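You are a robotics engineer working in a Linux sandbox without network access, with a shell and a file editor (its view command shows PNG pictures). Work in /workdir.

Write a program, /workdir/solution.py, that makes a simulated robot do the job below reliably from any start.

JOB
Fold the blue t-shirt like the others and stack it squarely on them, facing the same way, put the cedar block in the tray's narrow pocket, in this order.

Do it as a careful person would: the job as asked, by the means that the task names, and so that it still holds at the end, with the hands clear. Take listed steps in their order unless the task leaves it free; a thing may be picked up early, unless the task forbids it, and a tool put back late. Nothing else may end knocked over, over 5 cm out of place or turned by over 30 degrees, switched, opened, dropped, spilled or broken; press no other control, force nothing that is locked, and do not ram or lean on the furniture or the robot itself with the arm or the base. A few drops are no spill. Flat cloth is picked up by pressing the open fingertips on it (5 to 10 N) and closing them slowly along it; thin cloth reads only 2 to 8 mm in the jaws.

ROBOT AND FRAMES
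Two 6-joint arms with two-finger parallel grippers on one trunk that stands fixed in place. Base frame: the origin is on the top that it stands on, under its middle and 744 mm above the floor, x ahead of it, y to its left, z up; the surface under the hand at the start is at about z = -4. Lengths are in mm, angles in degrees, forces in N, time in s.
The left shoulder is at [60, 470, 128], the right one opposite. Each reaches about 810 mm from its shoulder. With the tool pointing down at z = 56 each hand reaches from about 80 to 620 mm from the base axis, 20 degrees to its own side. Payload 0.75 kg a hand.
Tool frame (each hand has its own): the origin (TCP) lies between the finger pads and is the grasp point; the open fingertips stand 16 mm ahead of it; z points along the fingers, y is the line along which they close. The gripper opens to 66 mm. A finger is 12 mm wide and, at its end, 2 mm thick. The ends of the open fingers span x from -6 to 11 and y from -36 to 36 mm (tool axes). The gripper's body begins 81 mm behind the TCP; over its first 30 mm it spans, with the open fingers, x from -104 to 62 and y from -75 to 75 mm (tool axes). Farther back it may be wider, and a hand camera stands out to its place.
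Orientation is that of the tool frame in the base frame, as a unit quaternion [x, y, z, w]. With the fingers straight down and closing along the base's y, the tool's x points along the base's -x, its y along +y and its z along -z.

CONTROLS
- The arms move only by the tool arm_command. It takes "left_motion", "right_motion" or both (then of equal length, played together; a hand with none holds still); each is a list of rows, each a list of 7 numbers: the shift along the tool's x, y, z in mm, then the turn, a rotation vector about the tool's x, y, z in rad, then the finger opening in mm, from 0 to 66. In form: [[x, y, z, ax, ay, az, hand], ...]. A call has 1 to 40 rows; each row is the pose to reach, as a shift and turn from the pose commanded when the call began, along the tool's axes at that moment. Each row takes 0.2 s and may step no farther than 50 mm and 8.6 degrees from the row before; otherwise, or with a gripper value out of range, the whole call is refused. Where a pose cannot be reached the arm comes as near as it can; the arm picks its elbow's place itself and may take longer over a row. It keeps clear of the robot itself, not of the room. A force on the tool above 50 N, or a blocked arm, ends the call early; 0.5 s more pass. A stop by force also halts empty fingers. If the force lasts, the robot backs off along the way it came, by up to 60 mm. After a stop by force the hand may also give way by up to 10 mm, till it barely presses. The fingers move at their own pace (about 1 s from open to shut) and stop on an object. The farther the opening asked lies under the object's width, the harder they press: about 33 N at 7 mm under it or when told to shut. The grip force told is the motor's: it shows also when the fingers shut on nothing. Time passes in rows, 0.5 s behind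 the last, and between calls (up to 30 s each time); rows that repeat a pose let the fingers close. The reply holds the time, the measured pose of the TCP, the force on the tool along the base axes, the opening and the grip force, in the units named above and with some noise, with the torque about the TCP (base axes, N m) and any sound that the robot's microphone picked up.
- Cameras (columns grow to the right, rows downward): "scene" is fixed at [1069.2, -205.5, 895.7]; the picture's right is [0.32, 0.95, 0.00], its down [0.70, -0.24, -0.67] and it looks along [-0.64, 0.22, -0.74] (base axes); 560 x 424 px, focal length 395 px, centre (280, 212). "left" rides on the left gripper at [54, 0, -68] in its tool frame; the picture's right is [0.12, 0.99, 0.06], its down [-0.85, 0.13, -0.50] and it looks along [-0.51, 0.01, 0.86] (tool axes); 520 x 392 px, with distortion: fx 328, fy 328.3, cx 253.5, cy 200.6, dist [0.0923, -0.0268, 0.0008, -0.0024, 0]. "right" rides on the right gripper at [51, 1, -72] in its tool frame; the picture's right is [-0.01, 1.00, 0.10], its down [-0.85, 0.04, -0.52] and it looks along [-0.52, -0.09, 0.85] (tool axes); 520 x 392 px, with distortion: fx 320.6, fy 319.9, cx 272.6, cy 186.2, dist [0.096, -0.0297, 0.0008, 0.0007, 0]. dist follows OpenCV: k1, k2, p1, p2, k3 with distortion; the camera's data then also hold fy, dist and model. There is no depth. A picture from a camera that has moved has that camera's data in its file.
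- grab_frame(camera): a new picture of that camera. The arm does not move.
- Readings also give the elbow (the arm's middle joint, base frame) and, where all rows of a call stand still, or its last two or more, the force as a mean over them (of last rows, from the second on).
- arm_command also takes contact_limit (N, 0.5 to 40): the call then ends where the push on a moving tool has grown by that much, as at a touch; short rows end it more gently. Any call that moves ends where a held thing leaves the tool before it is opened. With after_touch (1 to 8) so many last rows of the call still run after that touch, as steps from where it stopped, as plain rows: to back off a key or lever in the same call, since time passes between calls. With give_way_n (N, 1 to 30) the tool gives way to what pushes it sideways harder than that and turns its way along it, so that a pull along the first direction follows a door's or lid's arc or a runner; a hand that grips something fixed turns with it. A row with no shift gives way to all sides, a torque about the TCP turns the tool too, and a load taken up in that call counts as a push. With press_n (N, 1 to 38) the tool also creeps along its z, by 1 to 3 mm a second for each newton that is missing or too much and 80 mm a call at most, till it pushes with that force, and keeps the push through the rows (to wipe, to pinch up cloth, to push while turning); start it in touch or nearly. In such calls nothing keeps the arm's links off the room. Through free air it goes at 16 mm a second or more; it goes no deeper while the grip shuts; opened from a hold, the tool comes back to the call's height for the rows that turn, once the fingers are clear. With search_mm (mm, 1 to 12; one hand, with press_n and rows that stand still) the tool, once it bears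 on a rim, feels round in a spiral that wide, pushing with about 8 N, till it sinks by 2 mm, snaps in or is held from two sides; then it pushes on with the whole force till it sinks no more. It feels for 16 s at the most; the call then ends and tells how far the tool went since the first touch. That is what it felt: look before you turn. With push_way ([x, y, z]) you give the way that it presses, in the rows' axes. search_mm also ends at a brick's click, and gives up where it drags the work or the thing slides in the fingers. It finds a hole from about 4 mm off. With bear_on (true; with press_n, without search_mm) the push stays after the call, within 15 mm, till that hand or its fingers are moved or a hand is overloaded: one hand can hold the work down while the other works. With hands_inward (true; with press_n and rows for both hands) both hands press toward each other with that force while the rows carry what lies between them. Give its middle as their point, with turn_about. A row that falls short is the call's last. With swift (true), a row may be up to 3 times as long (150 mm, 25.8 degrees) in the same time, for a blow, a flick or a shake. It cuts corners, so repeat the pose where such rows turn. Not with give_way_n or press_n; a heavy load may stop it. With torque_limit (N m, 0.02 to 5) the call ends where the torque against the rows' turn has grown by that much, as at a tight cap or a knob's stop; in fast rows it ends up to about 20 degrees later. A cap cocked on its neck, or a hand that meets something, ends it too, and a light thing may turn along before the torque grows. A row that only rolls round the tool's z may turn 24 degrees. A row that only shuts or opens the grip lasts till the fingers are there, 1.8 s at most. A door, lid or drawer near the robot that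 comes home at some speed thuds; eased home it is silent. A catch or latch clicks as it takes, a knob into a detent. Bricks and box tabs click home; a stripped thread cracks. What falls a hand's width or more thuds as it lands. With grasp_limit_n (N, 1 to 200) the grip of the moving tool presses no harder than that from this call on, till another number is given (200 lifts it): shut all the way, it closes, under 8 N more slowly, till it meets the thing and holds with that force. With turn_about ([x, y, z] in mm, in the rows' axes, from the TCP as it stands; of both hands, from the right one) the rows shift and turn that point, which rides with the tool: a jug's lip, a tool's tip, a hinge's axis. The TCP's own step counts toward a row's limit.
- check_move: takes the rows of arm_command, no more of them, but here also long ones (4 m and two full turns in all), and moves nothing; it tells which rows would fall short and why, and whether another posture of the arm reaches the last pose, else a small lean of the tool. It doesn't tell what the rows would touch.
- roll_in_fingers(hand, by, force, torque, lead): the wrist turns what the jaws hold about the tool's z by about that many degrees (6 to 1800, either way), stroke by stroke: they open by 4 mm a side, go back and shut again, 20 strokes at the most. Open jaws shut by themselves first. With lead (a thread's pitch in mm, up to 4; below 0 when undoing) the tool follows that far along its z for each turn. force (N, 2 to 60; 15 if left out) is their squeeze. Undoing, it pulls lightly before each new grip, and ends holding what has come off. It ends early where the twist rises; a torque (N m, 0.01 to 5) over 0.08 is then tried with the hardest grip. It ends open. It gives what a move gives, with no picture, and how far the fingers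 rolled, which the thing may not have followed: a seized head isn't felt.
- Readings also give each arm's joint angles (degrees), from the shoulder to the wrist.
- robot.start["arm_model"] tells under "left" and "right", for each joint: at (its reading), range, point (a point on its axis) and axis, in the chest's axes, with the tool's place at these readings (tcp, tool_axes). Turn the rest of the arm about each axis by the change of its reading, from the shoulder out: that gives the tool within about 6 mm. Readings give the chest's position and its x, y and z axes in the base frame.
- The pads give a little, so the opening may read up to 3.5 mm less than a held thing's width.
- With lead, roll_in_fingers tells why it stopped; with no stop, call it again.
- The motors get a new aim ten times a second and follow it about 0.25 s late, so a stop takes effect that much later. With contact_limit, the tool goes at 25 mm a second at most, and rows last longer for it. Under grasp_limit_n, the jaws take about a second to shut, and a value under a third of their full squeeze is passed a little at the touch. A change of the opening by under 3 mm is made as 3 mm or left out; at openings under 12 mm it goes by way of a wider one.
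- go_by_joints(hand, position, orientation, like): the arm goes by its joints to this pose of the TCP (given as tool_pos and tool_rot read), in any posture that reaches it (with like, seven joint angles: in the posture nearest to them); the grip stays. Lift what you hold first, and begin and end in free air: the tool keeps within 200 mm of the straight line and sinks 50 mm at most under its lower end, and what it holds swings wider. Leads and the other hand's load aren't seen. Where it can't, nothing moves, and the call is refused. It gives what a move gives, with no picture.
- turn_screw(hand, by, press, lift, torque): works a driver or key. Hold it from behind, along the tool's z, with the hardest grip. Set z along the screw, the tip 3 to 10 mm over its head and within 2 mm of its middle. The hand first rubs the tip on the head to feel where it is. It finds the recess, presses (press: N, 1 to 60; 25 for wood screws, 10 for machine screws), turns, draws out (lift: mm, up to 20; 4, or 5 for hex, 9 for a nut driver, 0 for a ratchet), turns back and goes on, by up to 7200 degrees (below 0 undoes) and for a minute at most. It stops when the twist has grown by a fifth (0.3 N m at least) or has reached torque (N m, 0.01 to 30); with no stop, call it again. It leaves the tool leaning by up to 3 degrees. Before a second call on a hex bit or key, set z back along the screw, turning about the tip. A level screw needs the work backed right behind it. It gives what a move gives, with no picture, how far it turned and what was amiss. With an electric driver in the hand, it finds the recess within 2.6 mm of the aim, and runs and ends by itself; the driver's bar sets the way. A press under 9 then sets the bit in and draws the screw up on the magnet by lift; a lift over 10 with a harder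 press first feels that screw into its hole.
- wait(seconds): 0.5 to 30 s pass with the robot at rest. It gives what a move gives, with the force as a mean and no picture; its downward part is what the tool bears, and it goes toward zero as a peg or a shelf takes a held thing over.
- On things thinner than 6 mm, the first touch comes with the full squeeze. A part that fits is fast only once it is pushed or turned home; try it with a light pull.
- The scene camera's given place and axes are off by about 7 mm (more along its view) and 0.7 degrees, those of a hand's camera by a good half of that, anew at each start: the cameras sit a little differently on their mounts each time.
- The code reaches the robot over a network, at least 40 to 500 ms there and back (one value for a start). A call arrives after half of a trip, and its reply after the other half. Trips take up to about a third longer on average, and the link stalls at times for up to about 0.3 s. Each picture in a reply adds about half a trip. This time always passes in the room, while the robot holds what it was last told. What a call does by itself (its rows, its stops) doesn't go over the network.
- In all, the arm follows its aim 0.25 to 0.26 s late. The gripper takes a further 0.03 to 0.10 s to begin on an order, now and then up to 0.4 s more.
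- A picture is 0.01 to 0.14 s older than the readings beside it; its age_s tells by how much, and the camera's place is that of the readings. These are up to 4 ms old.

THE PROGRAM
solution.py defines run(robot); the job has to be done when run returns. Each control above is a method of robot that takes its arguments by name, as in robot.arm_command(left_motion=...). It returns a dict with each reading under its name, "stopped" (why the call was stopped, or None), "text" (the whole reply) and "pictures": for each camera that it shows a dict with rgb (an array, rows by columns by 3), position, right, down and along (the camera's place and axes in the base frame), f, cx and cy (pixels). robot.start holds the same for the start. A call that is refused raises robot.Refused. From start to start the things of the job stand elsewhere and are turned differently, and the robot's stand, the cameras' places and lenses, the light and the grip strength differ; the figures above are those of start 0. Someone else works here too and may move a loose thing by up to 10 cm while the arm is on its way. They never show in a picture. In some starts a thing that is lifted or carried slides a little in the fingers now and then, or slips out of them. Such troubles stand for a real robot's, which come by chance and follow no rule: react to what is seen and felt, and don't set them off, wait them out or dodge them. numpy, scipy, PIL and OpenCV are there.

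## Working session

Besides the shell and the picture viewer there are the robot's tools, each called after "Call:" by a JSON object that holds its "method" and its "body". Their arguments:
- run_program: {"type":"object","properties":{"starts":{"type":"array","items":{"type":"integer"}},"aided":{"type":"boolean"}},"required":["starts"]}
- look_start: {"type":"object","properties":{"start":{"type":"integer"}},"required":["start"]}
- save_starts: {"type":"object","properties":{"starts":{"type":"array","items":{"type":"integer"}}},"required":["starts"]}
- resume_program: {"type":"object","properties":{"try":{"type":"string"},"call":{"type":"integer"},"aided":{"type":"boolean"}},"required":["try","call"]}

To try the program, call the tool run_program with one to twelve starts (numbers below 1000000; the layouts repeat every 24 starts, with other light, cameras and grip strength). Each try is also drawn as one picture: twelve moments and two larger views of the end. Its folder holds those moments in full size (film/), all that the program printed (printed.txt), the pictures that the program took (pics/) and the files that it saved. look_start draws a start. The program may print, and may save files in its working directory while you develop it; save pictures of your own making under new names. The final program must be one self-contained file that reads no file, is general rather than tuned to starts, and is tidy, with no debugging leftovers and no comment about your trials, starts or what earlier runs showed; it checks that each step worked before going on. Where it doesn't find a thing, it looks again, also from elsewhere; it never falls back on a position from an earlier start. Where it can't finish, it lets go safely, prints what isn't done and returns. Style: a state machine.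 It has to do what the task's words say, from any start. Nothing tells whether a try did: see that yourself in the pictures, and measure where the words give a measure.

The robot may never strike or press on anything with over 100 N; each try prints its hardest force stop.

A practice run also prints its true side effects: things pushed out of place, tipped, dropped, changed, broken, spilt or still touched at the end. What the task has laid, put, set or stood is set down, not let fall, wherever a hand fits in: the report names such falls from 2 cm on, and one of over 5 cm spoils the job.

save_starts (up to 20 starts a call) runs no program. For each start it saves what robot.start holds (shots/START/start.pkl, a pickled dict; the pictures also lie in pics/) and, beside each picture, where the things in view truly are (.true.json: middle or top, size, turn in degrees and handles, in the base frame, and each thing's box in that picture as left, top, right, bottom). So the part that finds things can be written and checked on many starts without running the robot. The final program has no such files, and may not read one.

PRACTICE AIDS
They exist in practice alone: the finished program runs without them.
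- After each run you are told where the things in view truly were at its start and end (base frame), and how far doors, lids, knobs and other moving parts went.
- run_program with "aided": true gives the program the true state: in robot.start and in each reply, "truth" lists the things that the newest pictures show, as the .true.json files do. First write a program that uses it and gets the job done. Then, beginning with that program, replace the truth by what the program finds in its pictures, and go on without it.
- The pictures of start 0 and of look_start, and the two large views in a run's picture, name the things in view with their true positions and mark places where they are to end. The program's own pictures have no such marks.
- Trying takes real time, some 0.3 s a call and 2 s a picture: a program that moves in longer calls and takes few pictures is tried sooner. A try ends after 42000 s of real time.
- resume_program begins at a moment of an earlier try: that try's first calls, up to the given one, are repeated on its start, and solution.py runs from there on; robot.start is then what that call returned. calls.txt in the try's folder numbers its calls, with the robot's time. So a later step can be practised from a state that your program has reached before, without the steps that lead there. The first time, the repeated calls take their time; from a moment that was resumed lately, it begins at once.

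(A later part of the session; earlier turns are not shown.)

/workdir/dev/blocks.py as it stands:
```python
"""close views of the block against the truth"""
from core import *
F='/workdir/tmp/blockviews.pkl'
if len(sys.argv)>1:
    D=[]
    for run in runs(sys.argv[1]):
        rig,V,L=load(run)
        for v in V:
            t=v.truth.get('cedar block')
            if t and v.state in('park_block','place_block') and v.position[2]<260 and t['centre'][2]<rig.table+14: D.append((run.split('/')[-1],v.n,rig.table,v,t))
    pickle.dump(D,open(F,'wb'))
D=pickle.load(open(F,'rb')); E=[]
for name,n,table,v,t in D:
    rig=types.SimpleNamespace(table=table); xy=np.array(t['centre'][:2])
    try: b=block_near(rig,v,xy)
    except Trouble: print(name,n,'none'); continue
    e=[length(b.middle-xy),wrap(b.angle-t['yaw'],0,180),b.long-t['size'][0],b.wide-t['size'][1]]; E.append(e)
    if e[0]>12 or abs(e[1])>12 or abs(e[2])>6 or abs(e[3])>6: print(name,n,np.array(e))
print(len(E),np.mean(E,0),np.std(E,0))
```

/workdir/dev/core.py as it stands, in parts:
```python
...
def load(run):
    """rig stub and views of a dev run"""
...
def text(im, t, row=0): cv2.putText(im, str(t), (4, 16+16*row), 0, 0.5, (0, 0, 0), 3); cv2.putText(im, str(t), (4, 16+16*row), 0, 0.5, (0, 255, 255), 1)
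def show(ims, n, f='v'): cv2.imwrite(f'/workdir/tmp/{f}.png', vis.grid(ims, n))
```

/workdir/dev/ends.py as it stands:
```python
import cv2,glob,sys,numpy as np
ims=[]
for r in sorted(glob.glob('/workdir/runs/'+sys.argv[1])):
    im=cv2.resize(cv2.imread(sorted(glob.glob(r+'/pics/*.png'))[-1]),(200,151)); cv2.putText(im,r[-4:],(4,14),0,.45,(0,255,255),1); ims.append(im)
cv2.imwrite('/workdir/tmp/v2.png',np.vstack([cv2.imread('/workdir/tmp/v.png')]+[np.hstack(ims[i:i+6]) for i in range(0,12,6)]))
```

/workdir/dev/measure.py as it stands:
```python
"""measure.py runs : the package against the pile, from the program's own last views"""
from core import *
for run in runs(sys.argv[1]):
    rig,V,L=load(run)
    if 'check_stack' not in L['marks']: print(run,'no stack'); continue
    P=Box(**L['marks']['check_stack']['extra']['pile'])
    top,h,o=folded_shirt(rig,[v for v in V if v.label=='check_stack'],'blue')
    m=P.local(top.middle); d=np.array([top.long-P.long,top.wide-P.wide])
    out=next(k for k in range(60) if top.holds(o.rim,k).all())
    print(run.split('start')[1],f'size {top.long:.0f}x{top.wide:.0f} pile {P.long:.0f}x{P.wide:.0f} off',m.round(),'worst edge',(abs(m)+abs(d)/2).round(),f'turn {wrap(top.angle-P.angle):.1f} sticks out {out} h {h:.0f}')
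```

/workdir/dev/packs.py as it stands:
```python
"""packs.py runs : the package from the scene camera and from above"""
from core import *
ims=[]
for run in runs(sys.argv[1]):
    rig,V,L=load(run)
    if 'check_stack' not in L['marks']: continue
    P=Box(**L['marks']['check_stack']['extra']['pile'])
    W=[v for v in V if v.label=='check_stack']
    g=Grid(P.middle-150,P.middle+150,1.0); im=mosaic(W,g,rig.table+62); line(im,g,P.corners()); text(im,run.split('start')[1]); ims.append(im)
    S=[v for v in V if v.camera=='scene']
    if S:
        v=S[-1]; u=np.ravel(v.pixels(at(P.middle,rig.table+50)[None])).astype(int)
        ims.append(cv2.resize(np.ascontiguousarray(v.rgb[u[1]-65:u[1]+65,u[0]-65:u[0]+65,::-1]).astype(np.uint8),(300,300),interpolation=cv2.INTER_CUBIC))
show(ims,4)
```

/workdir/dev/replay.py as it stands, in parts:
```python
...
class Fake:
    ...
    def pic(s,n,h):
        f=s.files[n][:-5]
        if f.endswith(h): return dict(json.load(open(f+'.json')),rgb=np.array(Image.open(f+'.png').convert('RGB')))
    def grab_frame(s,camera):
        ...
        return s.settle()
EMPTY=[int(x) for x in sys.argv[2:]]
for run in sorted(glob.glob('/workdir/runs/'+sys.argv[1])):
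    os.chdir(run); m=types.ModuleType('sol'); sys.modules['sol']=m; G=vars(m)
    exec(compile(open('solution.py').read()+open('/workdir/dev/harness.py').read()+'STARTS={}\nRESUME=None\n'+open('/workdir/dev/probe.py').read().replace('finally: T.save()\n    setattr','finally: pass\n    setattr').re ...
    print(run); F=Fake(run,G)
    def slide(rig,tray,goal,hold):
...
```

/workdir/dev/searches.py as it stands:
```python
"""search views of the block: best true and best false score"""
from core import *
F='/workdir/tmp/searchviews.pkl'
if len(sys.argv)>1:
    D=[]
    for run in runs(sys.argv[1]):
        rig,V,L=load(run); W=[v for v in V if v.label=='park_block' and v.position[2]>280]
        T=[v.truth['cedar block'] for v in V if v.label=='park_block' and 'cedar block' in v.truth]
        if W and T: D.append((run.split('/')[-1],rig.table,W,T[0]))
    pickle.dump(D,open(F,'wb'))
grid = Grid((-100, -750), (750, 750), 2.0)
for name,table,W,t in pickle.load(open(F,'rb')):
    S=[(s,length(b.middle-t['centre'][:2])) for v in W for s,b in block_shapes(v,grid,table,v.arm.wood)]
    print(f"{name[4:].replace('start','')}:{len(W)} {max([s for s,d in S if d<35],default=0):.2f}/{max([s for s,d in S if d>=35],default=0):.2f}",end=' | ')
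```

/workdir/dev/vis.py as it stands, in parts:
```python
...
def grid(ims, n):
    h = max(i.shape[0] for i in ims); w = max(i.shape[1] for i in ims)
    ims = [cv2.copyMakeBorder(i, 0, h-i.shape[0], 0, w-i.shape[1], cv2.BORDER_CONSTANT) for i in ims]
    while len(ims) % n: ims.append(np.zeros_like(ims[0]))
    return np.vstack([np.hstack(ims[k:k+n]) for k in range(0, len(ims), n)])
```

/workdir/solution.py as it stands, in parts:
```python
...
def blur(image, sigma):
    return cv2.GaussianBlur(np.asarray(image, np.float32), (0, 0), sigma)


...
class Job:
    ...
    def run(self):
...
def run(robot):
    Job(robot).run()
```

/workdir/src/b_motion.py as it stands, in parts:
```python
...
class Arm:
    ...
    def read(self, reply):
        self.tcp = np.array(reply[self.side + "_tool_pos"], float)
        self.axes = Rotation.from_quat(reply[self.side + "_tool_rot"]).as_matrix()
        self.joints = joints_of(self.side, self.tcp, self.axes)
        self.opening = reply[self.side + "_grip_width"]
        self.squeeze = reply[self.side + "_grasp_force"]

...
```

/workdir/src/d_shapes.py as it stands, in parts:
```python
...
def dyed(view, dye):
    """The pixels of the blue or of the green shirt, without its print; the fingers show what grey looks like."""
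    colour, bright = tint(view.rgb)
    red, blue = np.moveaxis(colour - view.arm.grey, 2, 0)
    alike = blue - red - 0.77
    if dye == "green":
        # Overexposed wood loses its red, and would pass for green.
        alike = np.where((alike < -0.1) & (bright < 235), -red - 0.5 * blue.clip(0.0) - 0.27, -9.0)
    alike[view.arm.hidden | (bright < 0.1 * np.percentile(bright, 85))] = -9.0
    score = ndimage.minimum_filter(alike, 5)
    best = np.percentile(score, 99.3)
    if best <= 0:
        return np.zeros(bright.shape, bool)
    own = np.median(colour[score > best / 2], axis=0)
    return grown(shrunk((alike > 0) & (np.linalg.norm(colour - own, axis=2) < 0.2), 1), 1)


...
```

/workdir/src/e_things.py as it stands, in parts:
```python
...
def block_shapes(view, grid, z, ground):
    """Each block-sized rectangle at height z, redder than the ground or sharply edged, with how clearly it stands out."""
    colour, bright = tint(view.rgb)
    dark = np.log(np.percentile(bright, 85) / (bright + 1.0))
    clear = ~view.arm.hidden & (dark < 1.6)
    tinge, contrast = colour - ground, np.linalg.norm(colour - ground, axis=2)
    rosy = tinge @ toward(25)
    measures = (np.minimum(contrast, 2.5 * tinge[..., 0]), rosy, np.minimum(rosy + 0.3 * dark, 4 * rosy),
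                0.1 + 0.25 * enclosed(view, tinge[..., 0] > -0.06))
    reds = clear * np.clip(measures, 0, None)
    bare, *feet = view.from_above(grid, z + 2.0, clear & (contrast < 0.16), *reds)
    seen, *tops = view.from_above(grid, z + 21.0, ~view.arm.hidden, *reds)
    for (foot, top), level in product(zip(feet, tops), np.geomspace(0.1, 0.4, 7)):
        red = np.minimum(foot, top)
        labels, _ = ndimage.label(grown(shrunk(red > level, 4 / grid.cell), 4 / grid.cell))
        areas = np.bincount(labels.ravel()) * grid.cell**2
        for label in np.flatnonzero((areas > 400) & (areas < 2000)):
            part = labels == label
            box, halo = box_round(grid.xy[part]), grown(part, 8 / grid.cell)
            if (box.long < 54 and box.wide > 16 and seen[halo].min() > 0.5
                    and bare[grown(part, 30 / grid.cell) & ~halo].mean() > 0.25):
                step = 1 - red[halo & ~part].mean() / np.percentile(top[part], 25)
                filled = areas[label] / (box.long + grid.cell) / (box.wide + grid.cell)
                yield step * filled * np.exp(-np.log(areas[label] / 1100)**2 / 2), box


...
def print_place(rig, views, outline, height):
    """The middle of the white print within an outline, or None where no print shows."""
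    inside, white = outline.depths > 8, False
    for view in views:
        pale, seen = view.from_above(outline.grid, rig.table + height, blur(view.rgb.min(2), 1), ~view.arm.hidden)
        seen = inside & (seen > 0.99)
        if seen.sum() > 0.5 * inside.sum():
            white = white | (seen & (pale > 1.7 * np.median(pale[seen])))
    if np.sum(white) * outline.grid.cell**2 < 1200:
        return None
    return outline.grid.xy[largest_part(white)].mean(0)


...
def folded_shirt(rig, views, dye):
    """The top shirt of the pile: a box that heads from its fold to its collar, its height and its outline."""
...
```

```bash
cd /workdir/dev && python3 - <<'E'
p='/workdir/src/e_things.py'; s=open(p).read()
s=s.replace('''                filled = areas[label] / (box.long + grid.cell) / (box.wide + grid.cell)
''','''                filled = min(areas[label], 1350) / (box.long + grid.cell) / (box.wide + grid.cell)
''')
open(p,'w').write(s)
E
(timeout 570 python3 t6.py 0 > ../tmp/t3a.txt 2>&1 & timeout 570 python3 t6.py 1 > ../tmp/t3b.txt 2>&1; wait); cat ../tmp/t3a.txt ../tmp/t3b.txt
```

```text
4008 place_block 280 pocket [ 443.5 -374.    42.5   40.2   69.6] [ 446.1 -372.9   42.    28.5   65. ]
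4019 place_block 315 pocket [ 267.6 -387.4   44.2   33.4   78. ] [ 269.3 -388.4   42.    25.5   75.5]
5016 place_block 299 pocket [ 444.2 -386.9   47.1   44.5   56. ] [ 450.5 -384.4   42.6   31.5   50.3]
5023 place_block 301  [136.  -86.   36.9  19.   57.1] [136.  -90.7  40.8  28.2  60.5]
254 28 [53.1 56.  61.9 69.  69.1 69.6 71.8 72.6 72.6 72.9]
4022 place_block 297 pocket [ 299.  -478.8   41.9   40.9   60.8] [ 301.  -477.6   41.3   34.8   59.4]
4020 park_block 60  [347.7 349.1  39.9  30.7  45.3] [344.8 349.6  44.8  34.2  49.4]
6005 park_block 63  [352.6 240.8  37.1  27.5  60.2] [351.3 240.8  41.1  30.3  60.2]
6005 place_block 254  [132.3 -91.5  48.   41.   55.4] [133.2 -91.2  40.2  37.7  56.4]
6005 place_block 259  [134.  -90.3  37.   37.   54.4] [134.3 -87.6  36.8  30.4  61. ]
6007 park_block 66  [440.3 432.7  45.8  32.7  57.3] [444.1 430.2  36.1  31.1  58.5]
6007 park_block 71  [999. 999. 999. 999. 999.] [444.8 427.9  39.7  33.   56.6]
6007 park_block++ 115  [442.1 431.9  43.   32.2  46.6] [445.  430.   35.5  30.5  57.8]
6007 park_block++ 120  [999. 999. 999. 999. 999.] [445.  428.5  37.6  31.9  59.5]
6007 place_block 340  [134.2 -96.   43.7  38.7  53.5] [135.4 -90.7  42.3  27.9  53.8]
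6007 place_block 343  [137.8 -96.   42.3  37.7  54.7] [137.4 -90.7  35.4  27.   58.1]
310 36 [60.8 63.6 68.8 69.8 72.5 74.7 77.  77.7 78.3 78.5]
```

```bash
cd /workdir/dev && (timeout 500 python3 blocks.py > ../tmp/b2.txt & timeout 500 python3 searches.py > ../tmp/s2.txt; wait); diff ../tmp/b1.txt ../tmp/b2.txt; diff <(tr '|' '\n' < ../tmp/s1.txt) <(tr '|' '\n' < ../tmp/s2.txt) | grep '^>' | tr '\n' ' '; cd ..; cat src/[a-y]_*.py > solution.py; awk 'length>125' solution.py; python3 -B -c "import solution"; cp solution.py tmp/solution_063.py
```

```text
15c15
< 034_start103 239 [ 6.7 -1.   5.  11. ]
---
> 034_start103 239 none
19,20c19
< 041_start126 71 [ 9.4 -6.4  8.9 12.6]
< 041_start126 97 [5.1 2.1 3.9 8.3]
---
> 041_start126 97 [5.1 0.7 3.  7.3]
24c23
< 348 [ 4.3 -0.1  0.1  0.2] [3.3 0.9 1.4 1.6]
---
> 347 [ 4.2 -0.1 -0.   0.1] [3.3 0.8 1.3 1.3]
>  10:6 0.54/0.44  >  11:2 0.78/0.52  >  23:6 0.60/0.55  >  24:2 0.74/0.52  >  0:2 0.76/0.45  >  1:2 0.75/0.21  >  10:6 0.53/0.42  >  11:2 0.79/0.51  >  23:6 0.59/0.45  >  0:2 0.75/0.32  >  9:2 0.78/-0.00  >  11:2 0.78/0.49  >  97:2 0.75/-0.01  >  106:6 0.65/0.45  >  117:2 0.84/0.33  >  119:6 0.55/0.38  >  131:2 0.75/0.42  
```

Call:
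{"method": "run_program", "body": {"starts": [6004,6006,6007,6010,6011,6012,6013,6014,6015,6016,6017,6018]}}

```text
start 6004: the program ran to its end; ended at 388 s after 267 calls; force stops 0; side effects: none; picture: runs/063_start6004/film.png
truly, at the start (base frame, mm): blue whale t-shirt middle [507.0, 362.0, 27.0], its own corners (two of the hem, then the upper outer ends) [[475.0, 353.0, 5.0], [500.0, 344.0, -2.0], [559.0, 271.0, -2.0], [488.0, 464.0, -2.0]], the middle of its top edge [553.0, 375.0, -2.0], 21% lying open; cedar block middle [326.0, 426.0, 7.0], turned -29.0 degrees; tray's narrow pocket top [164.0, -270.0, 1.0], turned 86.0 degrees; folded green t-shirt middle [321.0, -283.0, 31.0]; folded yellow t-shirt middle [323.0, -280.0, 11.0]; bamboo wardrobe tray middle [288.0, -279.0, 4.0], turned 86.0 degrees
truly, at the end (base frame, mm): blue whale t-shirt middle [337.0, -290.0, 51.0], its own corners (two of the hem, then the upper outer ends) [[217.0, -315.0, 42.0], [252.0, -254.0, 44.0], [315.0, -317.0, 51.0], [314.0, -241.0, 40.0]], the middle of its top edge [230.0, -267.0, 46.0], 27% lying open; cedar block middle [171.0, -273.0, 12.0], turned 86.0 degrees; folded green t-shirt middle [329.0, -286.0, 30.0]; folded yellow t-shirt middle [332.0, -283.0, 11.0]; bamboo wardrobe tray middle [296.0, -278.0, 4.0], turned 86.0 degrees
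Done.

start 6006: the program ran to its end; ended at 429 s after 282 calls; force stops 0; side effects: none; picture: runs/063_start6006/film.png
truly, at the start (base frame, mm): blue whale t-shirt middle [384.0, 557.0, 27.0], its own corners (two of the hem, then the upper outer ends) [[360.0, 533.0, 5.0], [386.0, 538.0, -2.0], [474.0, 505.0, -2.0], [316.0, 635.0, -2.0]], the middle of its top edge [416.0, 591.0, -1.0], 21% lying open; cedar block middle [208.0, 496.0, 7.0], turned -57.0 degrees; tray's narrow pocket top [372.0, -263.0, 2.0], turned 106.0 degrees; bamboo wardrobe tray middle [499.0, -227.0, 5.0], turned 106.0 degrees; folded green t-shirt middle [533.0, -218.0, 32.0]; folded yellow t-shirt middle [534.0, -215.0, 12.0]
truly, at the end (base frame, mm): blue whale t-shirt middle [564.0, -212.0, 52.0], its own corners (two of the hem, then the upper outer ends) [[461.0, -240.0, 43.0], [438.0, -196.0, 44.0], [551.0, -254.0, 48.0], [582.0, -152.0, 40.0]], the middle of its top edge [468.0, -251.0, 54.0], 29% lying open; cedar block middle [378.0, -254.0, 13.0], turned 107.0 degrees; tray's narrow pocket top [375.0, -255.0, 2.0], turned 107.0 degrees; bamboo wardrobe tray middle [501.0, -216.0, 5.0], turned 107.0 degrees; folded green t-shirt middle [539.0, -209.0, 30.0]; folded yellow t-shirt middle [540.0, -206.0, 11.0]
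Done.

start 6007: the program ran to its end; ended at 398 s after 275 calls; force stops 0; side effects: none; picture: runs/063_start6007/film.png
truly, at the start (base frame, mm): blue whale t-shirt middle [611.0, 355.0, 28.0], its own corners (two of the hem, then the upper outer ends) [[582.0, 336.0, 6.0], [609.0, 336.0, -1.0], [688.0, 285.0, -2.0], [560.0, 445.0, -1.0]], the middle of its top edge [649.0, 382.0, -1.0], 21% lying open; cedar block middle [449.0, 430.0, 8.0], turned 146.0 degrees; tray's narrow pocket top [327.0, -396.0, 2.0], turned 88.0 degrees
truly, at the end (base frame, mm): blue whale t-shirt middle [501.0, -396.0, 53.0], its own corners (two of the hem, then the upper outer ends) [[390.0, -422.0, 43.0], [393.0, -362.0, 49.0], [465.0, -430.0, 52.0], [498.0, -340.0, 39.0]], the middle of its top edge [399.0, -415.0, 58.0], 25% lying open; cedar block middle [340.0, -392.0, 12.0], turned -87.0 degrees; tray's narrow pocket top [333.0, -393.0, 2.0], turned 89.0 degrees; folded green t-shirt middle [484.0, -396.0, 30.0]; bamboo wardrobe tray middle [452.0, -394.0, 5.0], turned 89.0 degrees; folded yellow t-shirt middle [486.0, -393.0, 11.0]
Done.

start 6010: the program ran to its end; ended at 426 s after 341 calls; force stops 0; side effects: none; picture: runs/063_start6010/film.png
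truly, at the start (base frame, mm): blue whale t-shirt middle [275.0, 383.0, 21.0], its own corners (two of the hem, then the upper outer ends) [[243.0, 374.0, -2.0], [268.0, 365.0, -9.0], [327.0, 292.0, -9.0], [256.0, 484.0, -8.0]], the middle of its top edge [320.0, 396.0, -8.0], 21% lying open; cedar block middle [118.0, 346.0, 1.0], turned 148.0 degrees; tray's narrow pocket top [310.0, -428.0, -5.0], turned 113.0 degrees; folded green t-shirt middle [453.0, -367.0, 25.0]; bamboo wardrobe tray middle [422.0, -379.0, -2.0], turned 113.0 degrees; folded yellow t-shirt middle [454.0, -364.0, 5.0]
truly, at the end (base frame, mm): blue whale t-shirt middle [459.0, -342.0, 45.0], its own corners (two of the hem, then the upper outer ends) [[384.0, -411.0, 36.0], [359.0, -349.0, 39.0], [426.0, -390.0, 44.0], [442.0, -308.0, 32.0]], the middle of its top edge [355.0, -384.0, 37.0], 28% lying open; cedar block middle [315.0, -416.0, 6.0], turned 116.0 degrees; tray's narrow pocket top [313.0, -418.0, -5.0], turned 116.0 degrees; folded green t-shirt middle [454.0, -351.0, 23.0]; bamboo wardrobe tray middle [423.0, -364.0, -2.0], turned 116.0 degrees; folded yellow t-shirt middle [454.0, -348.0, 4.0]
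fetch_tray: the green shirt is not in sight
fetch_tray: the green shirt does not show its front
Done.

start 6011: the program ran to its end; ended at 491 s after 324 calls; force stops 0; side effects: none; picture: runs/063_start6011/film.png
truly, at the start (base frame, mm): blue whale t-shirt middle [621.0, 252.0, 22.0], its own corners (two of the hem, then the upper outer ends) [[588.0, 245.0, 0.0], [613.0, 235.0, -7.0], [668.0, 159.0, -7.0], [607.0, 355.0, -6.0]], the middle of its top edge [667.0, 264.0, -6.0], 21% lying open; cedar block middle [421.0, 310.0, 4.0], turned 159.0 degrees; tray's narrow pocket top [263.0, -390.0, -3.0], turned 59.0 degrees
truly, at the end (base frame, mm): blue whale t-shirt middle [427.0, -489.0, 46.0], its own corners (two of the hem, then the upper outer ends) [[326.0, -457.0, 38.0], [365.0, -396.0, 38.0], [367.0, -488.0, 45.0], [446.0, -450.0, 36.0]], the middle of its top edge [332.0, -432.0, 42.0], 28% lying open; cedar block middle [266.0, -389.0, 9.0], turned 61.0 degrees; tray's narrow pocket top [267.0, -387.0, -3.0], turned 62.0 degrees; folded green t-shirt middle [413.0, -479.0, 25.0]; folded yellow t-shirt middle [416.0, -478.0, 7.0]; bamboo wardrobe tray middle [384.0, -450.0, 0.0], turned 62.0 degrees
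Done.

start 6012: the program ran to its end; ended at 499 s after 321 calls; force stops 0; side effects: none; picture: runs/063_start6012/film.png
truly, at the start (base frame, mm): blue whale t-shirt middle [566.0, 341.0, 21.0], its own corners (two of the hem, then the upper outer ends) [[533.0, 333.0, -1.0], [558.0, 324.0, -8.0], [616.0, 250.0, -8.0], [548.0, 443.0, -8.0]], the middle of its top edge [611.0, 354.0, -7.0], 21% lying open; cedar block middle [349.0, 348.0, 2.0], turned 131.0 degrees; tray's narrow pocket top [457.0, -387.0, -4.0], turned 89.0 degrees; bamboo wardrobe tray middle [575.0, -388.0, -2.0], turned 89.0 degrees; folded green t-shirt middle [607.0, -389.0, 25.0]; folded yellow t-shirt middle [609.0, -387.0, 5.0]
truly, at the end (base frame, mm): blue whale t-shirt middle [621.0, -383.0, 45.0], its own corners (two of the hem, then the upper outer ends) [[513.0, -397.0, 36.0], [521.0, -331.0, 37.0], [585.0, -421.0, 44.0], [603.0, -333.0, 33.0]], the middle of its top edge [513.0, -377.0, 45.0], 27% lying open; cedar block middle [467.0, -372.0, 7.0], turned -91.0 degrees; tray's narrow pocket top [463.0, -373.0, -4.0], turned 90.0 degrees; folded green t-shirt middle [610.0, -385.0, 23.0]; bamboo wardrobe tray middle [581.0, -374.0, -2.0], turned 90.0 degrees; folded yellow t-shirt middle [613.0, -382.0, 5.0]
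park_block: the block does not lie where it was seen
Done.

start 6013: the program ran to its end; ended at 386 s after 281 calls; force stops 0; side effects: none; picture: runs/063_start6013/film.png
truly, at the start (base frame, mm): blue whale t-shirt middle [484.0, 461.0, 24.0], its own corners (two of the hem, then the upper outer ends) [[453.0, 447.0, 2.0], [479.0, 443.0, -5.0], [549.0, 380.0, -5.0], [449.0, 559.0, -5.0]], the middle of its top edge [526.0, 482.0, -5.0], 21% lying open; cedar block middle [335.0, 424.0, 5.0], turned 54.0 degrees; tray's narrow pocket top [468.0, -338.0, -2.0], turned 71.0 degrees; folded green t-shirt middle [610.0, -388.0, 28.0]; bamboo wardrobe tray middle [580.0, -376.0, 1.0], turned 71.0 degrees; folded yellow t-shirt middle [613.0, -386.0, 8.0]
truly, at the end (base frame, mm): blue whale t-shirt middle [623.0, -393.0, 50.0], its own corners (two of the hem, then the upper outer ends) [[507.0, -370.0, 39.0], [545.0, -304.0, 39.0], [604.0, -400.0, 51.0], [653.0, -365.0, 34.0]], the middle of its top edge [519.0, -371.0, 56.0], 28% lying open; cedar block middle [477.0, -335.0, 9.0], turned -106.0 degrees; tray's narrow pocket top [477.0, -331.0, -2.0], turned 72.0 degrees; folded green t-shirt middle [618.0, -381.0, 26.0]; bamboo wardrobe tray middle [589.0, -368.0, 1.0], turned 72.0 degrees; folded yellow t-shirt middle [619.0, -381.0, 7.0]
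Done.

start 6014: the program ran to its end; ended at 499 s after 272 calls; force stops 0; side effects: none; picture: runs/063_start6014/film.png
truly, at the start (base frame, mm): blue whale t-shirt middle [610.0, 398.0, 22.0], its own corners (two of the hem, then the upper outer ends) [[577.0, 389.0, 0.0], [602.0, 380.0, -7.0], [660.0, 307.0, -7.0], [592.0, 500.0, -7.0]], the middle of its top edge [655.0, 411.0, -7.0], 21% lying open; cedar block middle [409.0, 402.0, 3.0], turned -41.0 degrees; tray's narrow pocket top [292.0, -483.0, -3.0], turned 117.0 degrees
truly, at the end (base frame, mm): blue whale t-shirt middle [441.0, -387.0, 45.0], its own corners (two of the hem, then the upper outer ends) [[358.0, -466.0, 37.0], [334.0, -403.0, 37.0], [423.0, -429.0, 44.0], [399.0, -355.0, 33.0]], the middle of its top edge [354.0, -450.0, 48.0], 27% lying open; cedar block middle [287.0, -471.0, 8.0], turned 119.0 degrees; tray's narrow pocket top [287.0, -471.0, -3.0], turned 120.0 degrees; folded green t-shirt middle [430.0, -392.0, 24.0]; bamboo wardrobe tray middle [397.0, -406.0, 0.0], turned 120.0 degrees; folded yellow t-shirt middle [430.0, -388.0, 6.0]
Done.

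start 6015: the program ran to its end; ended at 430 s after 289 calls; force stops 0; side effects: none; picture: runs/063_start6015/film.png
truly, at the start (base frame, mm): blue whale t-shirt middle [495.0, 347.0, 29.0], its own corners (two of the hem, then the upper outer ends) [[470.0, 326.0, 7.0], [496.0, 328.0, 0.0], [580.0, 287.0, -1.0], [435.0, 431.0, 0.0]], the middle of its top edge [531.0, 379.0, 0.0], 21% lying open; cedar block middle [354.0, 332.0, 9.0], turned -40.0 degrees; tray's narrow pocket top [338.0, -435.0, 3.0], turned 87.0 degrees
truly, at the end (base frame, mm): blue whale t-shirt middle [513.0, -428.0, 51.0], its own corners (two of the hem, then the upper outer ends) [[405.0, -464.0, 43.0], [406.0, -376.0, 43.0], [461.0, -451.0, 49.0], [521.0, -375.0, 39.0]], the middle of its top edge [411.0, -441.0, 60.0], 28% lying open; cedar block middle [342.0, -420.0, 14.0], turned 89.0 degrees; tray's narrow pocket top [341.0, -421.0, 3.0], turned 89.0 degrees; folded green t-shirt middle [502.0, -426.0, 31.0]; bamboo wardrobe tray middle [467.0, -422.0, 6.0], turned 89.0 degrees; folded yellow t-shirt middle [505.0, -424.0, 12.0]
Done.

start 6016: the program ran to its end; ended at 371 s after 267 calls; force stops 0; side effects: none; picture: runs/063_start6016/film.png
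truly, at the start (base frame, mm): blue whale t-shirt middle [300.0, 407.0, 28.0], its own corners (two of the hem, then the upper outer ends) [[268.0, 399.0, 6.0], [292.0, 390.0, -1.0], [349.0, 315.0, -1.0], [285.0, 509.0, 0.0]], the middle of its top edge [346.0, 419.0, 0.0], 21% lying open; cedar block middle [257.0, 307.0, 8.0], turned 170.0 degrees; tray's narrow pocket top [273.0, -365.0, 3.0], turned 94.0 degrees; folded green t-shirt middle [437.0, -355.0, 33.0]; folded yellow t-shirt middle [439.0, -353.0, 13.0]; bamboo wardrobe tray middle [402.0, -356.0, 6.0], turned 94.0 degrees
truly, at the end (base frame, mm): blue whale t-shirt middle [457.0, -339.0, 54.0], its own corners (two of the hem, then the upper outer ends) [[362.0, -373.0, 44.0], [357.0, -308.0, 48.0], [420.0, -385.0, 52.0], [442.0, -297.0, 41.0]], the middle of its top edge [345.0, -345.0, 45.0], 27% lying open; cedar block middle [280.0, -358.0, 13.0], turned 96.0 degrees; tray's narrow pocket top [279.0, -358.0, 3.0], turned 96.0 degrees; folded green t-shirt middle [442.0, -342.0, 31.0]; bamboo wardrobe tray middle [407.0, -344.0, 6.0], turned 96.0 degrees; folded yellow t-shirt middle [444.0, -339.0, 12.0]
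Done.

start 6017: the program ran to its end; ended at 464 s after 295 calls; force stops 0; side effects: none; picture: runs/063_start6017/film.png
truly, at the start (base frame, mm): blue whale t-shirt middle [581.0, 341.0, 30.0], its own corners (two of the hem, then the upper outer ends) [[549.0, 332.0, 8.0], [574.0, 323.0, 1.0], [635.0, 252.0, 1.0], [560.0, 443.0, 1.0]], the middle of its top edge [626.0, 356.0, 1.0], 21% lying open; cedar block middle [416.0, 396.0, 10.0], turned -104.0 degrees; tray's narrow pocket top [287.0, -400.0, 5.0], turned 78.0 degrees
truly, at the end (base frame, mm): blue whale t-shirt middle [456.0, -438.0, 56.0], its own corners (two of the hem, then the upper outer ends) [[346.0, -427.0, 46.0], [389.0, -381.0, 45.0], [430.0, -451.0, 62.0], [443.0, -383.0, 40.0]], the middle of its top edge [348.0, -412.0, 56.0], 26% lying open; cedar block middle [302.0, -381.0, 16.0], turned 81.0 degrees; tray's narrow pocket top [300.0, -380.0, 5.0], turned 79.0 degrees; folded green t-shirt middle [451.0, -431.0, 33.0]; folded yellow t-shirt middle [453.0, -429.0, 14.0]; bamboo wardrobe tray middle [429.0, -405.0, 8.0], turned 79.0 degrees
Done.

start 6018: the program ran to its end; ended at 397 s after 268 calls; force stops 0; side effects: none; picture: runs/063_start6018/film.png
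truly, at the start (base frame, mm): blue whale t-shirt middle [504.0, 247.0, 21.0], its own corners (two of the hem, then the upper outer ends) [[471.0, 253.0, -1.0], [490.0, 234.0, -8.0], [513.0, 143.0, -8.0], [529.0, 347.0, -8.0]], the middle of its top edge [551.0, 241.0, -8.0], 22% lying open; cedar block middle [290.0, 323.0, 1.0], turned -166.0 degrees; tray's narrow pocket top [230.0, -559.0, -5.0], turned 107.0 degrees
truly, at the end (base frame, mm): blue whale t-shirt middle [375.0, -495.0, 44.0], its own corners (two of the hem, then the upper outer ends) [[288.0, -561.0, 36.0], [280.0, -484.0, 43.0], [349.0, -540.0, 46.0], [334.0, -459.0, 33.0]], the middle of its top edge [276.0, -537.0, 42.0], 27% lying open; cedar block middle [234.0, -550.0, 6.0], turned 110.0 degrees; tray's narrow pocket top [232.0, -550.0, -5.0], turned 111.0 degrees; folded green t-shirt middle [368.0, -498.0, 24.0]; folded yellow t-shirt middle [369.0, -495.0, 5.0]; bamboo wardrobe tray middle [341.0, -509.0, -2.0], turned 111.0 degrees
Done.
```

Call:
{"method": "save_starts", "body": {"starts": [6010,6011,6012,6013,6014,6015,6016,6017,6018]}}

```text
shots/6010: start.pkl, pics/000_scene.true.json, pics/000_right.true.json, pics/000_left.true.json
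shots/6011: start.pkl, pics/000_scene.true.json, pics/000_right.true.json, pics/000_left.true.json
shots/6012: start.pkl, pics/000_scene.true.json, pics/000_right.true.json, pics/000_left.true.json
shots/6013: start.pkl, pics/000_scene.true.json, pics/000_right.true.json, pics/000_left.true.json
shots/6014: start.pkl, pics/000_scene.true.json, pics/000_right.true.json, pics/000_left.true.json
shots/6015: start.pkl, pics/000_scene.true.json, pics/000_right.true.json, pics/000_left.true.json
shots/6016: start.pkl, pics/000_scene.true.json, pics/000_right.true.json, pics/000_left.true.json
shots/6017: start.pkl, pics/000_scene.true.json, pics/000_right.true.json, pics/000_left.true.json
shots/6018: start.pkl, pics/000_scene.true.json, pics/000_right.true.json, pics/000_left.true.json
```

```bash
cd /workdir && ls runs | grep ^063 | timeout 560 xargs -P2 -n1 python3 dev/replay.py | tr '\n' ' '
```

```text
/workdir/runs/063_start6006 Done. /workdir/runs/063_start6004 Done. /workdir/runs/063_start6007 Done. /workdir/runs/063_start6010 fetch_tray: the green shirt is not in sight fetch_tray: the green shirt does not show its front Done. /workdir/runs/063_start6011 Done. /workdir/runs/063_start6012 park_block: the block does not lie where it was seen Done. /workdir/runs/063_start6013 Done. /workdir/runs/063_start6014 Done. /workdir/runs/063_start6015 Done. /workdir/runs/063_start6016 Done. /workdir/runs/063_start6017 Done. /workdir/runs/063_start6018 Done. 
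```

```bash
cd /workdir/dev && python3 packs.py '063_*'; python3 measure.py '063_*'; python3 ends.py '063_*'; cat > t4.py <<'E'
from core import *
np.set_printoptions(precision=2)
ims=[]
def marked(v):
    im=v.rgb.astype(np.uint8)[...,::-1].copy()
    for d,c in(('green',(0,0,255)),('blue',(255,0,255))):
        m=dyed(v,d); cs=cv2.findContours(m.astype(np.uint8),cv2.RETR_LIST,cv2.CHAIN_APPROX_NONE)[0]; cv2.drawContours(im,cs,-1,c,2)
    im=cv2.resize(im,(312,235)); text(im,f'{v.label} {v.n}'); return im
rig,V,L=load('/workdir/runs/063_start6010'); print([(a.grey,a.wood) for a in rig.arms.values()])
show([marked(v) for v in V if v.state in('survey','fetch_tray') and v.camera=='right'][:20],5)
E
python3 t4.py
```

```text
6004 size 210x182 pile 215x178 off [-3.  4.] worst edge [6. 6.] turn -5.1 sticks out 8 h 68
6006 size 225x171 pile 216x179 off [-7.  8.] worst edge [12. 12.] turn -1.3 sticks out 3 h 70
6007 size 207x166 pile 214x180 off [-13.  -1.] worst edge [16.  7.] turn 0.2 sticks out 6 h 70
6010 size 219x188 pile 215x158 off [-1. -1.] worst edge [ 3. 16.] turn -1.5 sticks out 6 h 68
6011 size 215x190 pile 216x180 off [-9.  0.] worst edge [10.  5.] turn -2.0 sticks out 6 h 68
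6012 size 212x175 pile 214x181 off [-5. -4.] worst edge [6. 7.] turn -0.2 sticks out 5 h 70
6013 size 217x178 pile 215x180 off [0. 6.] worst edge [2. 6.] turn -1.5 sticks out 2 h 76
6014 size 211x182 pile 216x180 off [-6.  2.] worst edge [8. 3.] turn 0.3 sticks out 6 h 68
6015 size 213x183 pile 216x179 off [-3. -1.] worst edge [5. 3.] turn -1.3 sticks out 3 h 66
6016 size 208x173 pile 213x177 off [-8. -4.] worst edge [11.  7.] turn -3.1 sticks out 4 h 76
6017 size 210x172 pile 216x180 off [-1.  2.] worst edge [4. 7.] turn -4.7 sticks out 4 h 74
6018 size 207x183 pile 215x180 off [-2. -1.] worst edge [6. 2.] turn -3.2 sticks out 7 h 68
[(array([ 0.35, -0.45]), array([ 0.22, -0.56], dtype=float32)), (array([ 0.35, -0.25]), array([ 0.  , -0.38], dtype=float32))]
```

View /workdir/tmp/v2.png

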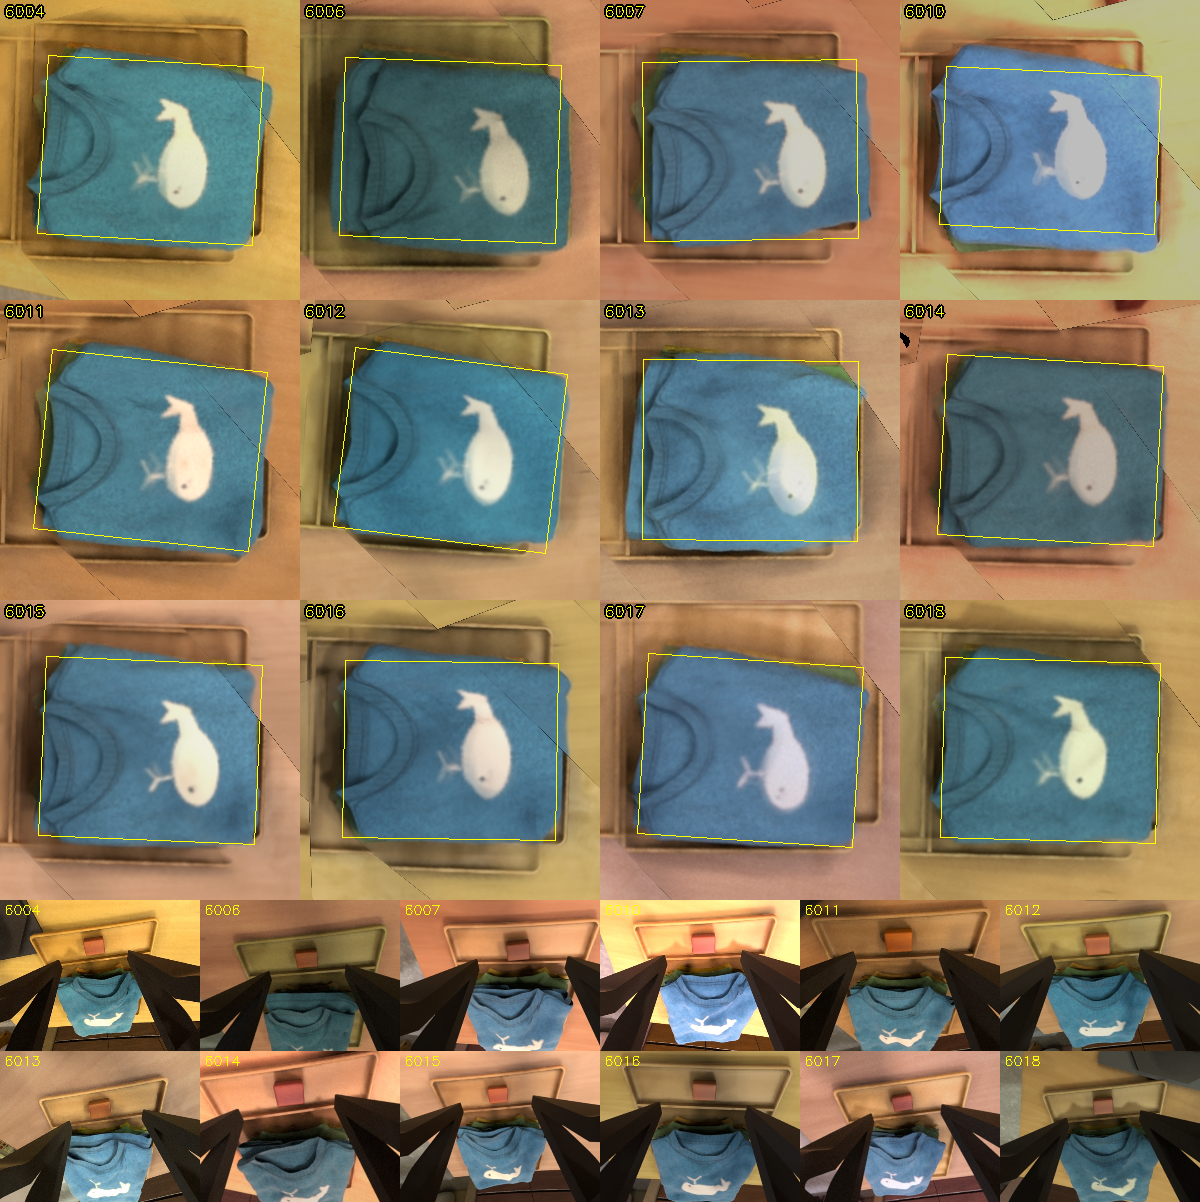

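View /workdir/tmp/v.png

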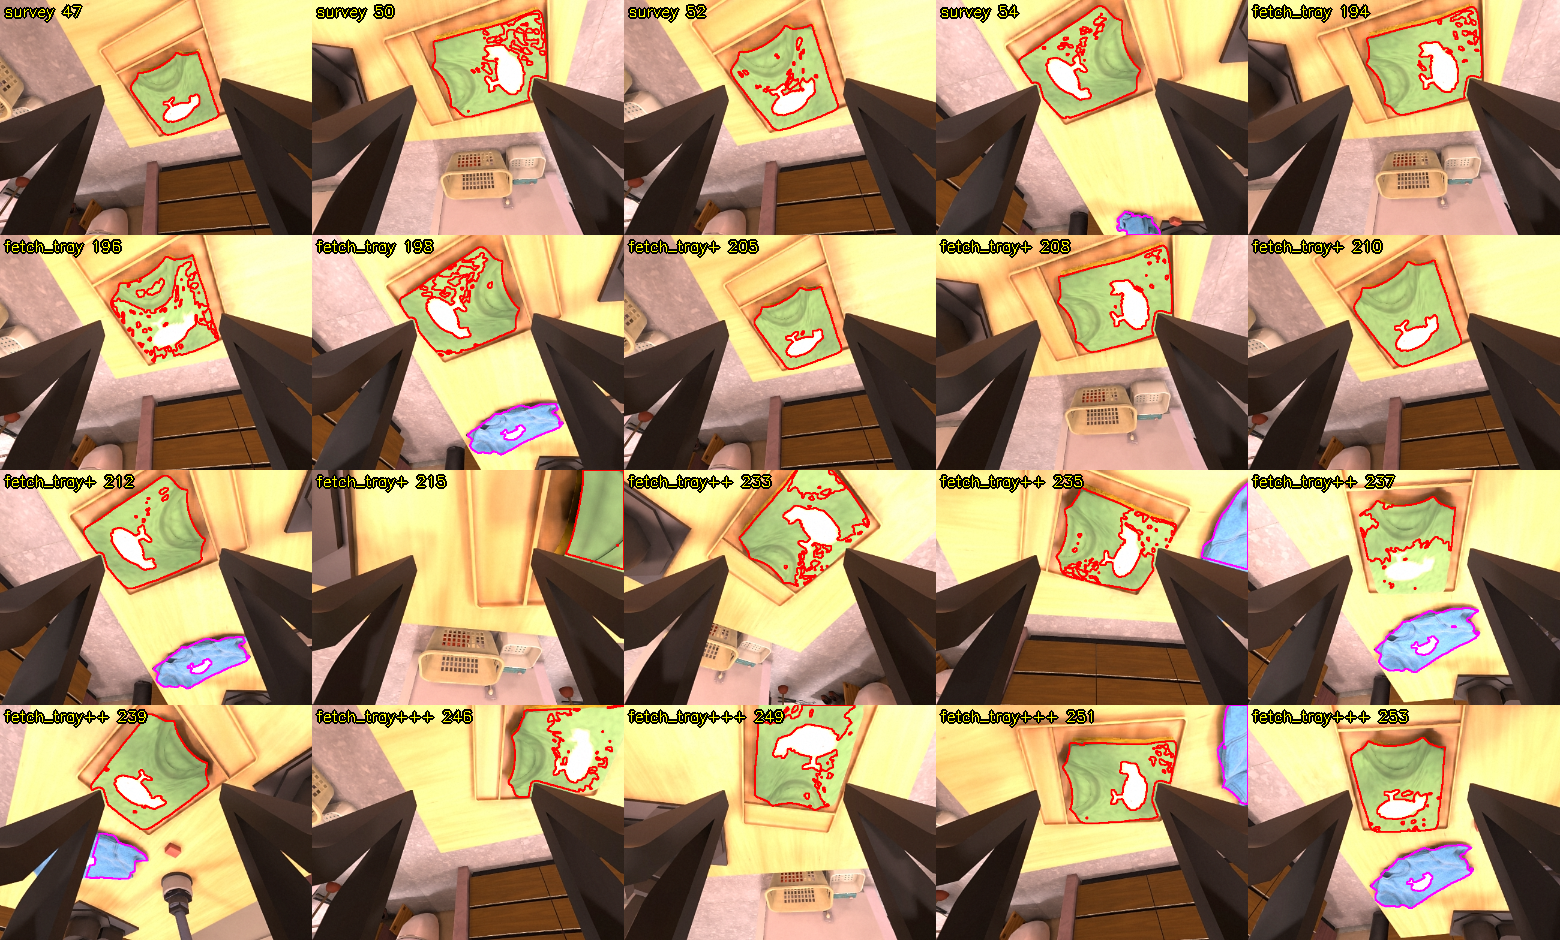

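```bash
cd /workdir && python3 - <<'E'
p='src/d_shapes.py'; s=open(p).read()
s=s.replace("(alike < -0.1) & (bright < 235), -red","(alike < -0.1) & (blur(view.rgb[..., 0], 0.8) < 235), -red")
open(p,'w').write(s)
p='src/e_things.py'; s=open(p).read()
s=s.replace('''            white = white | (seen & (pale > 1.7 * np.median(pale[seen])))
''','''            cloth = np.median(pale[seen])
            white = white | (seen & (pale > min(1.7 * cloth, (cloth + 255) / 2)))
''')
open(p,'w').write(s)
s=open('dev/replay.py').read()
s=s.replace("rgb=np.array(Image.open(f+'.png').convert('RGB')))","rgb=np.clip(np.array(Image.open(f+'.png').convert('RGB'))*GAIN,0,255).astype(np.uint8))")
s=s.replace("EMPTY=[int(x) for x in sys.argv[2:]]","EMPTY=[]; GAIN=np.array(eval(sys.argv[2]),float)")
s=s.replace("os.chdir(run);","d='/workdir/tmp/stress/'+run[-4:]+'_'+sys.argv[2]; os.makedirs(d,exist_ok=True); os.chdir(d);").replace("open('solution.py')","open('/workdir/solution.py')").replace("print(run);","")
open('dev/stress.py','w').write(s)
E
cat src/[a-y]_*.py > solution.py; awk 'length>125' solution.py
cat > dev/st.sh <<'E'
echo "$1 $2: $(python3 /workdir/dev/stress.py $1 $2 2>&1 | tail -4 | tr '\n' ' ')"
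E
printf '%s\n' "063_start6004 1.25" "063_start6007 1.3" "063_start6006 0.6" "063_start6014 1.35" "063_start6016 0.6" "063_start6015 1.4" "061_start5031 1.25" "063_start6013 1.45" "063_start6011 1.6" "063_start6018 0.55" | timeout 560 xargs -P2 -L1 bash dev/st.sh
cd dev; cat > t7.py <<'E'
from core import *
rig,V,L=load('/workdir/runs/063_start6010')
for lab,k in(('survey',3),('fetch_tray',3),('fetch_tray++',4),('fetch_tray+++',3)):
    b,h,o=folded_shirt(rig,[v for v in V if v.label==lab][-k:],'green'); print(lab,np.r_[b.middle,b.angle,b.long,b.wide,h])
E
python3 t7.py
```

```text
063_start6004 1.25:   File "/workdir/dev/stress.py", line 62     F=Fake(run,G) IndentationError: unexpected indent 
063_start6007 1.3:   File "/workdir/dev/stress.py", line 62     F=Fake(run,G) IndentationError: unexpected indent 
063_start6006 0.6:   File "/workdir/dev/stress.py", line 62     F=Fake(run,G) IndentationError: unexpected indent 
063_start6014 1.35:   File "/workdir/dev/stress.py", line 62     F=Fake(run,G) IndentationError: unexpected indent 
063_start6016 0.6:   File "/workdir/dev/stress.py", line 62     F=Fake(run,G) IndentationError: unexpected indent 
063_start6015 1.4:   File "/workdir/dev/stress.py", line 62     F=Fake(run,G) IndentationError: unexpected indent 
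063_start6013 1.45:   File "/workdir/dev/stress.py", line 62     F=Fake(run,G) IndentationError: unexpected indent 
061_start5031 1.25:   File "/workdir/dev/stress.py", line 62     F=Fake(run,G) IndentationError: unexpected indent 
063_start6011 1.6:   File "/workdir/dev/stress.py", line 62     F=Fake(run,G) IndentationError: unexpected indent 
063_start6018 0.55:   File "/workdir/dev/stress.py", line 62     F=Fake(run,G) IndentationError: unexpected indent 
survey [ 453.7 -368.2 -156.   214.   178.5   38. ]
fetch_tray [ 453.6 -368.3 -156.1  214.3  178.5   38. ]
fetch_tray++ [ 339.9 -209.8  -90.   212.6  178.7   38. ]
fetch_tray+++ [ 341.1 -208.1  -89.9  215.2  181.5   38. ]
```

```bash
cd /workdir && sed -i 's/^     F=Fake/    F=Fake/' dev/stress.py && printf '%s\n' "063_start6004 1.25" "063_start6007 1.3" "063_start6006 0.6" "063_start6014 1.35" "063_start6016 0.6" "063_start6015 1.4" "061_start5031 1.25" "063_start6013 1.45" "063_start6011 1.6" "063_start6018 0.55" | timeout 570 xargs -P2 -L1 bash dev/st.sh
```

```text
063_start6004 1.25: Done. 
063_start6007 1.3: Done. 
063_start6014 1.35: diverged at 59 arm_command 
063_start6006 0.6: Done. 
063_start6015 1.4: diverged at 59 grab_frame 
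063_start6016 0.6: Done. 
063_start6013 1.45: diverged at 59 grab_frame 
063_start6011 1.6: diverged at 59 grab_frame 
061_start5031 1.25: Done. 
063_start6018 0.55: Done. 
```

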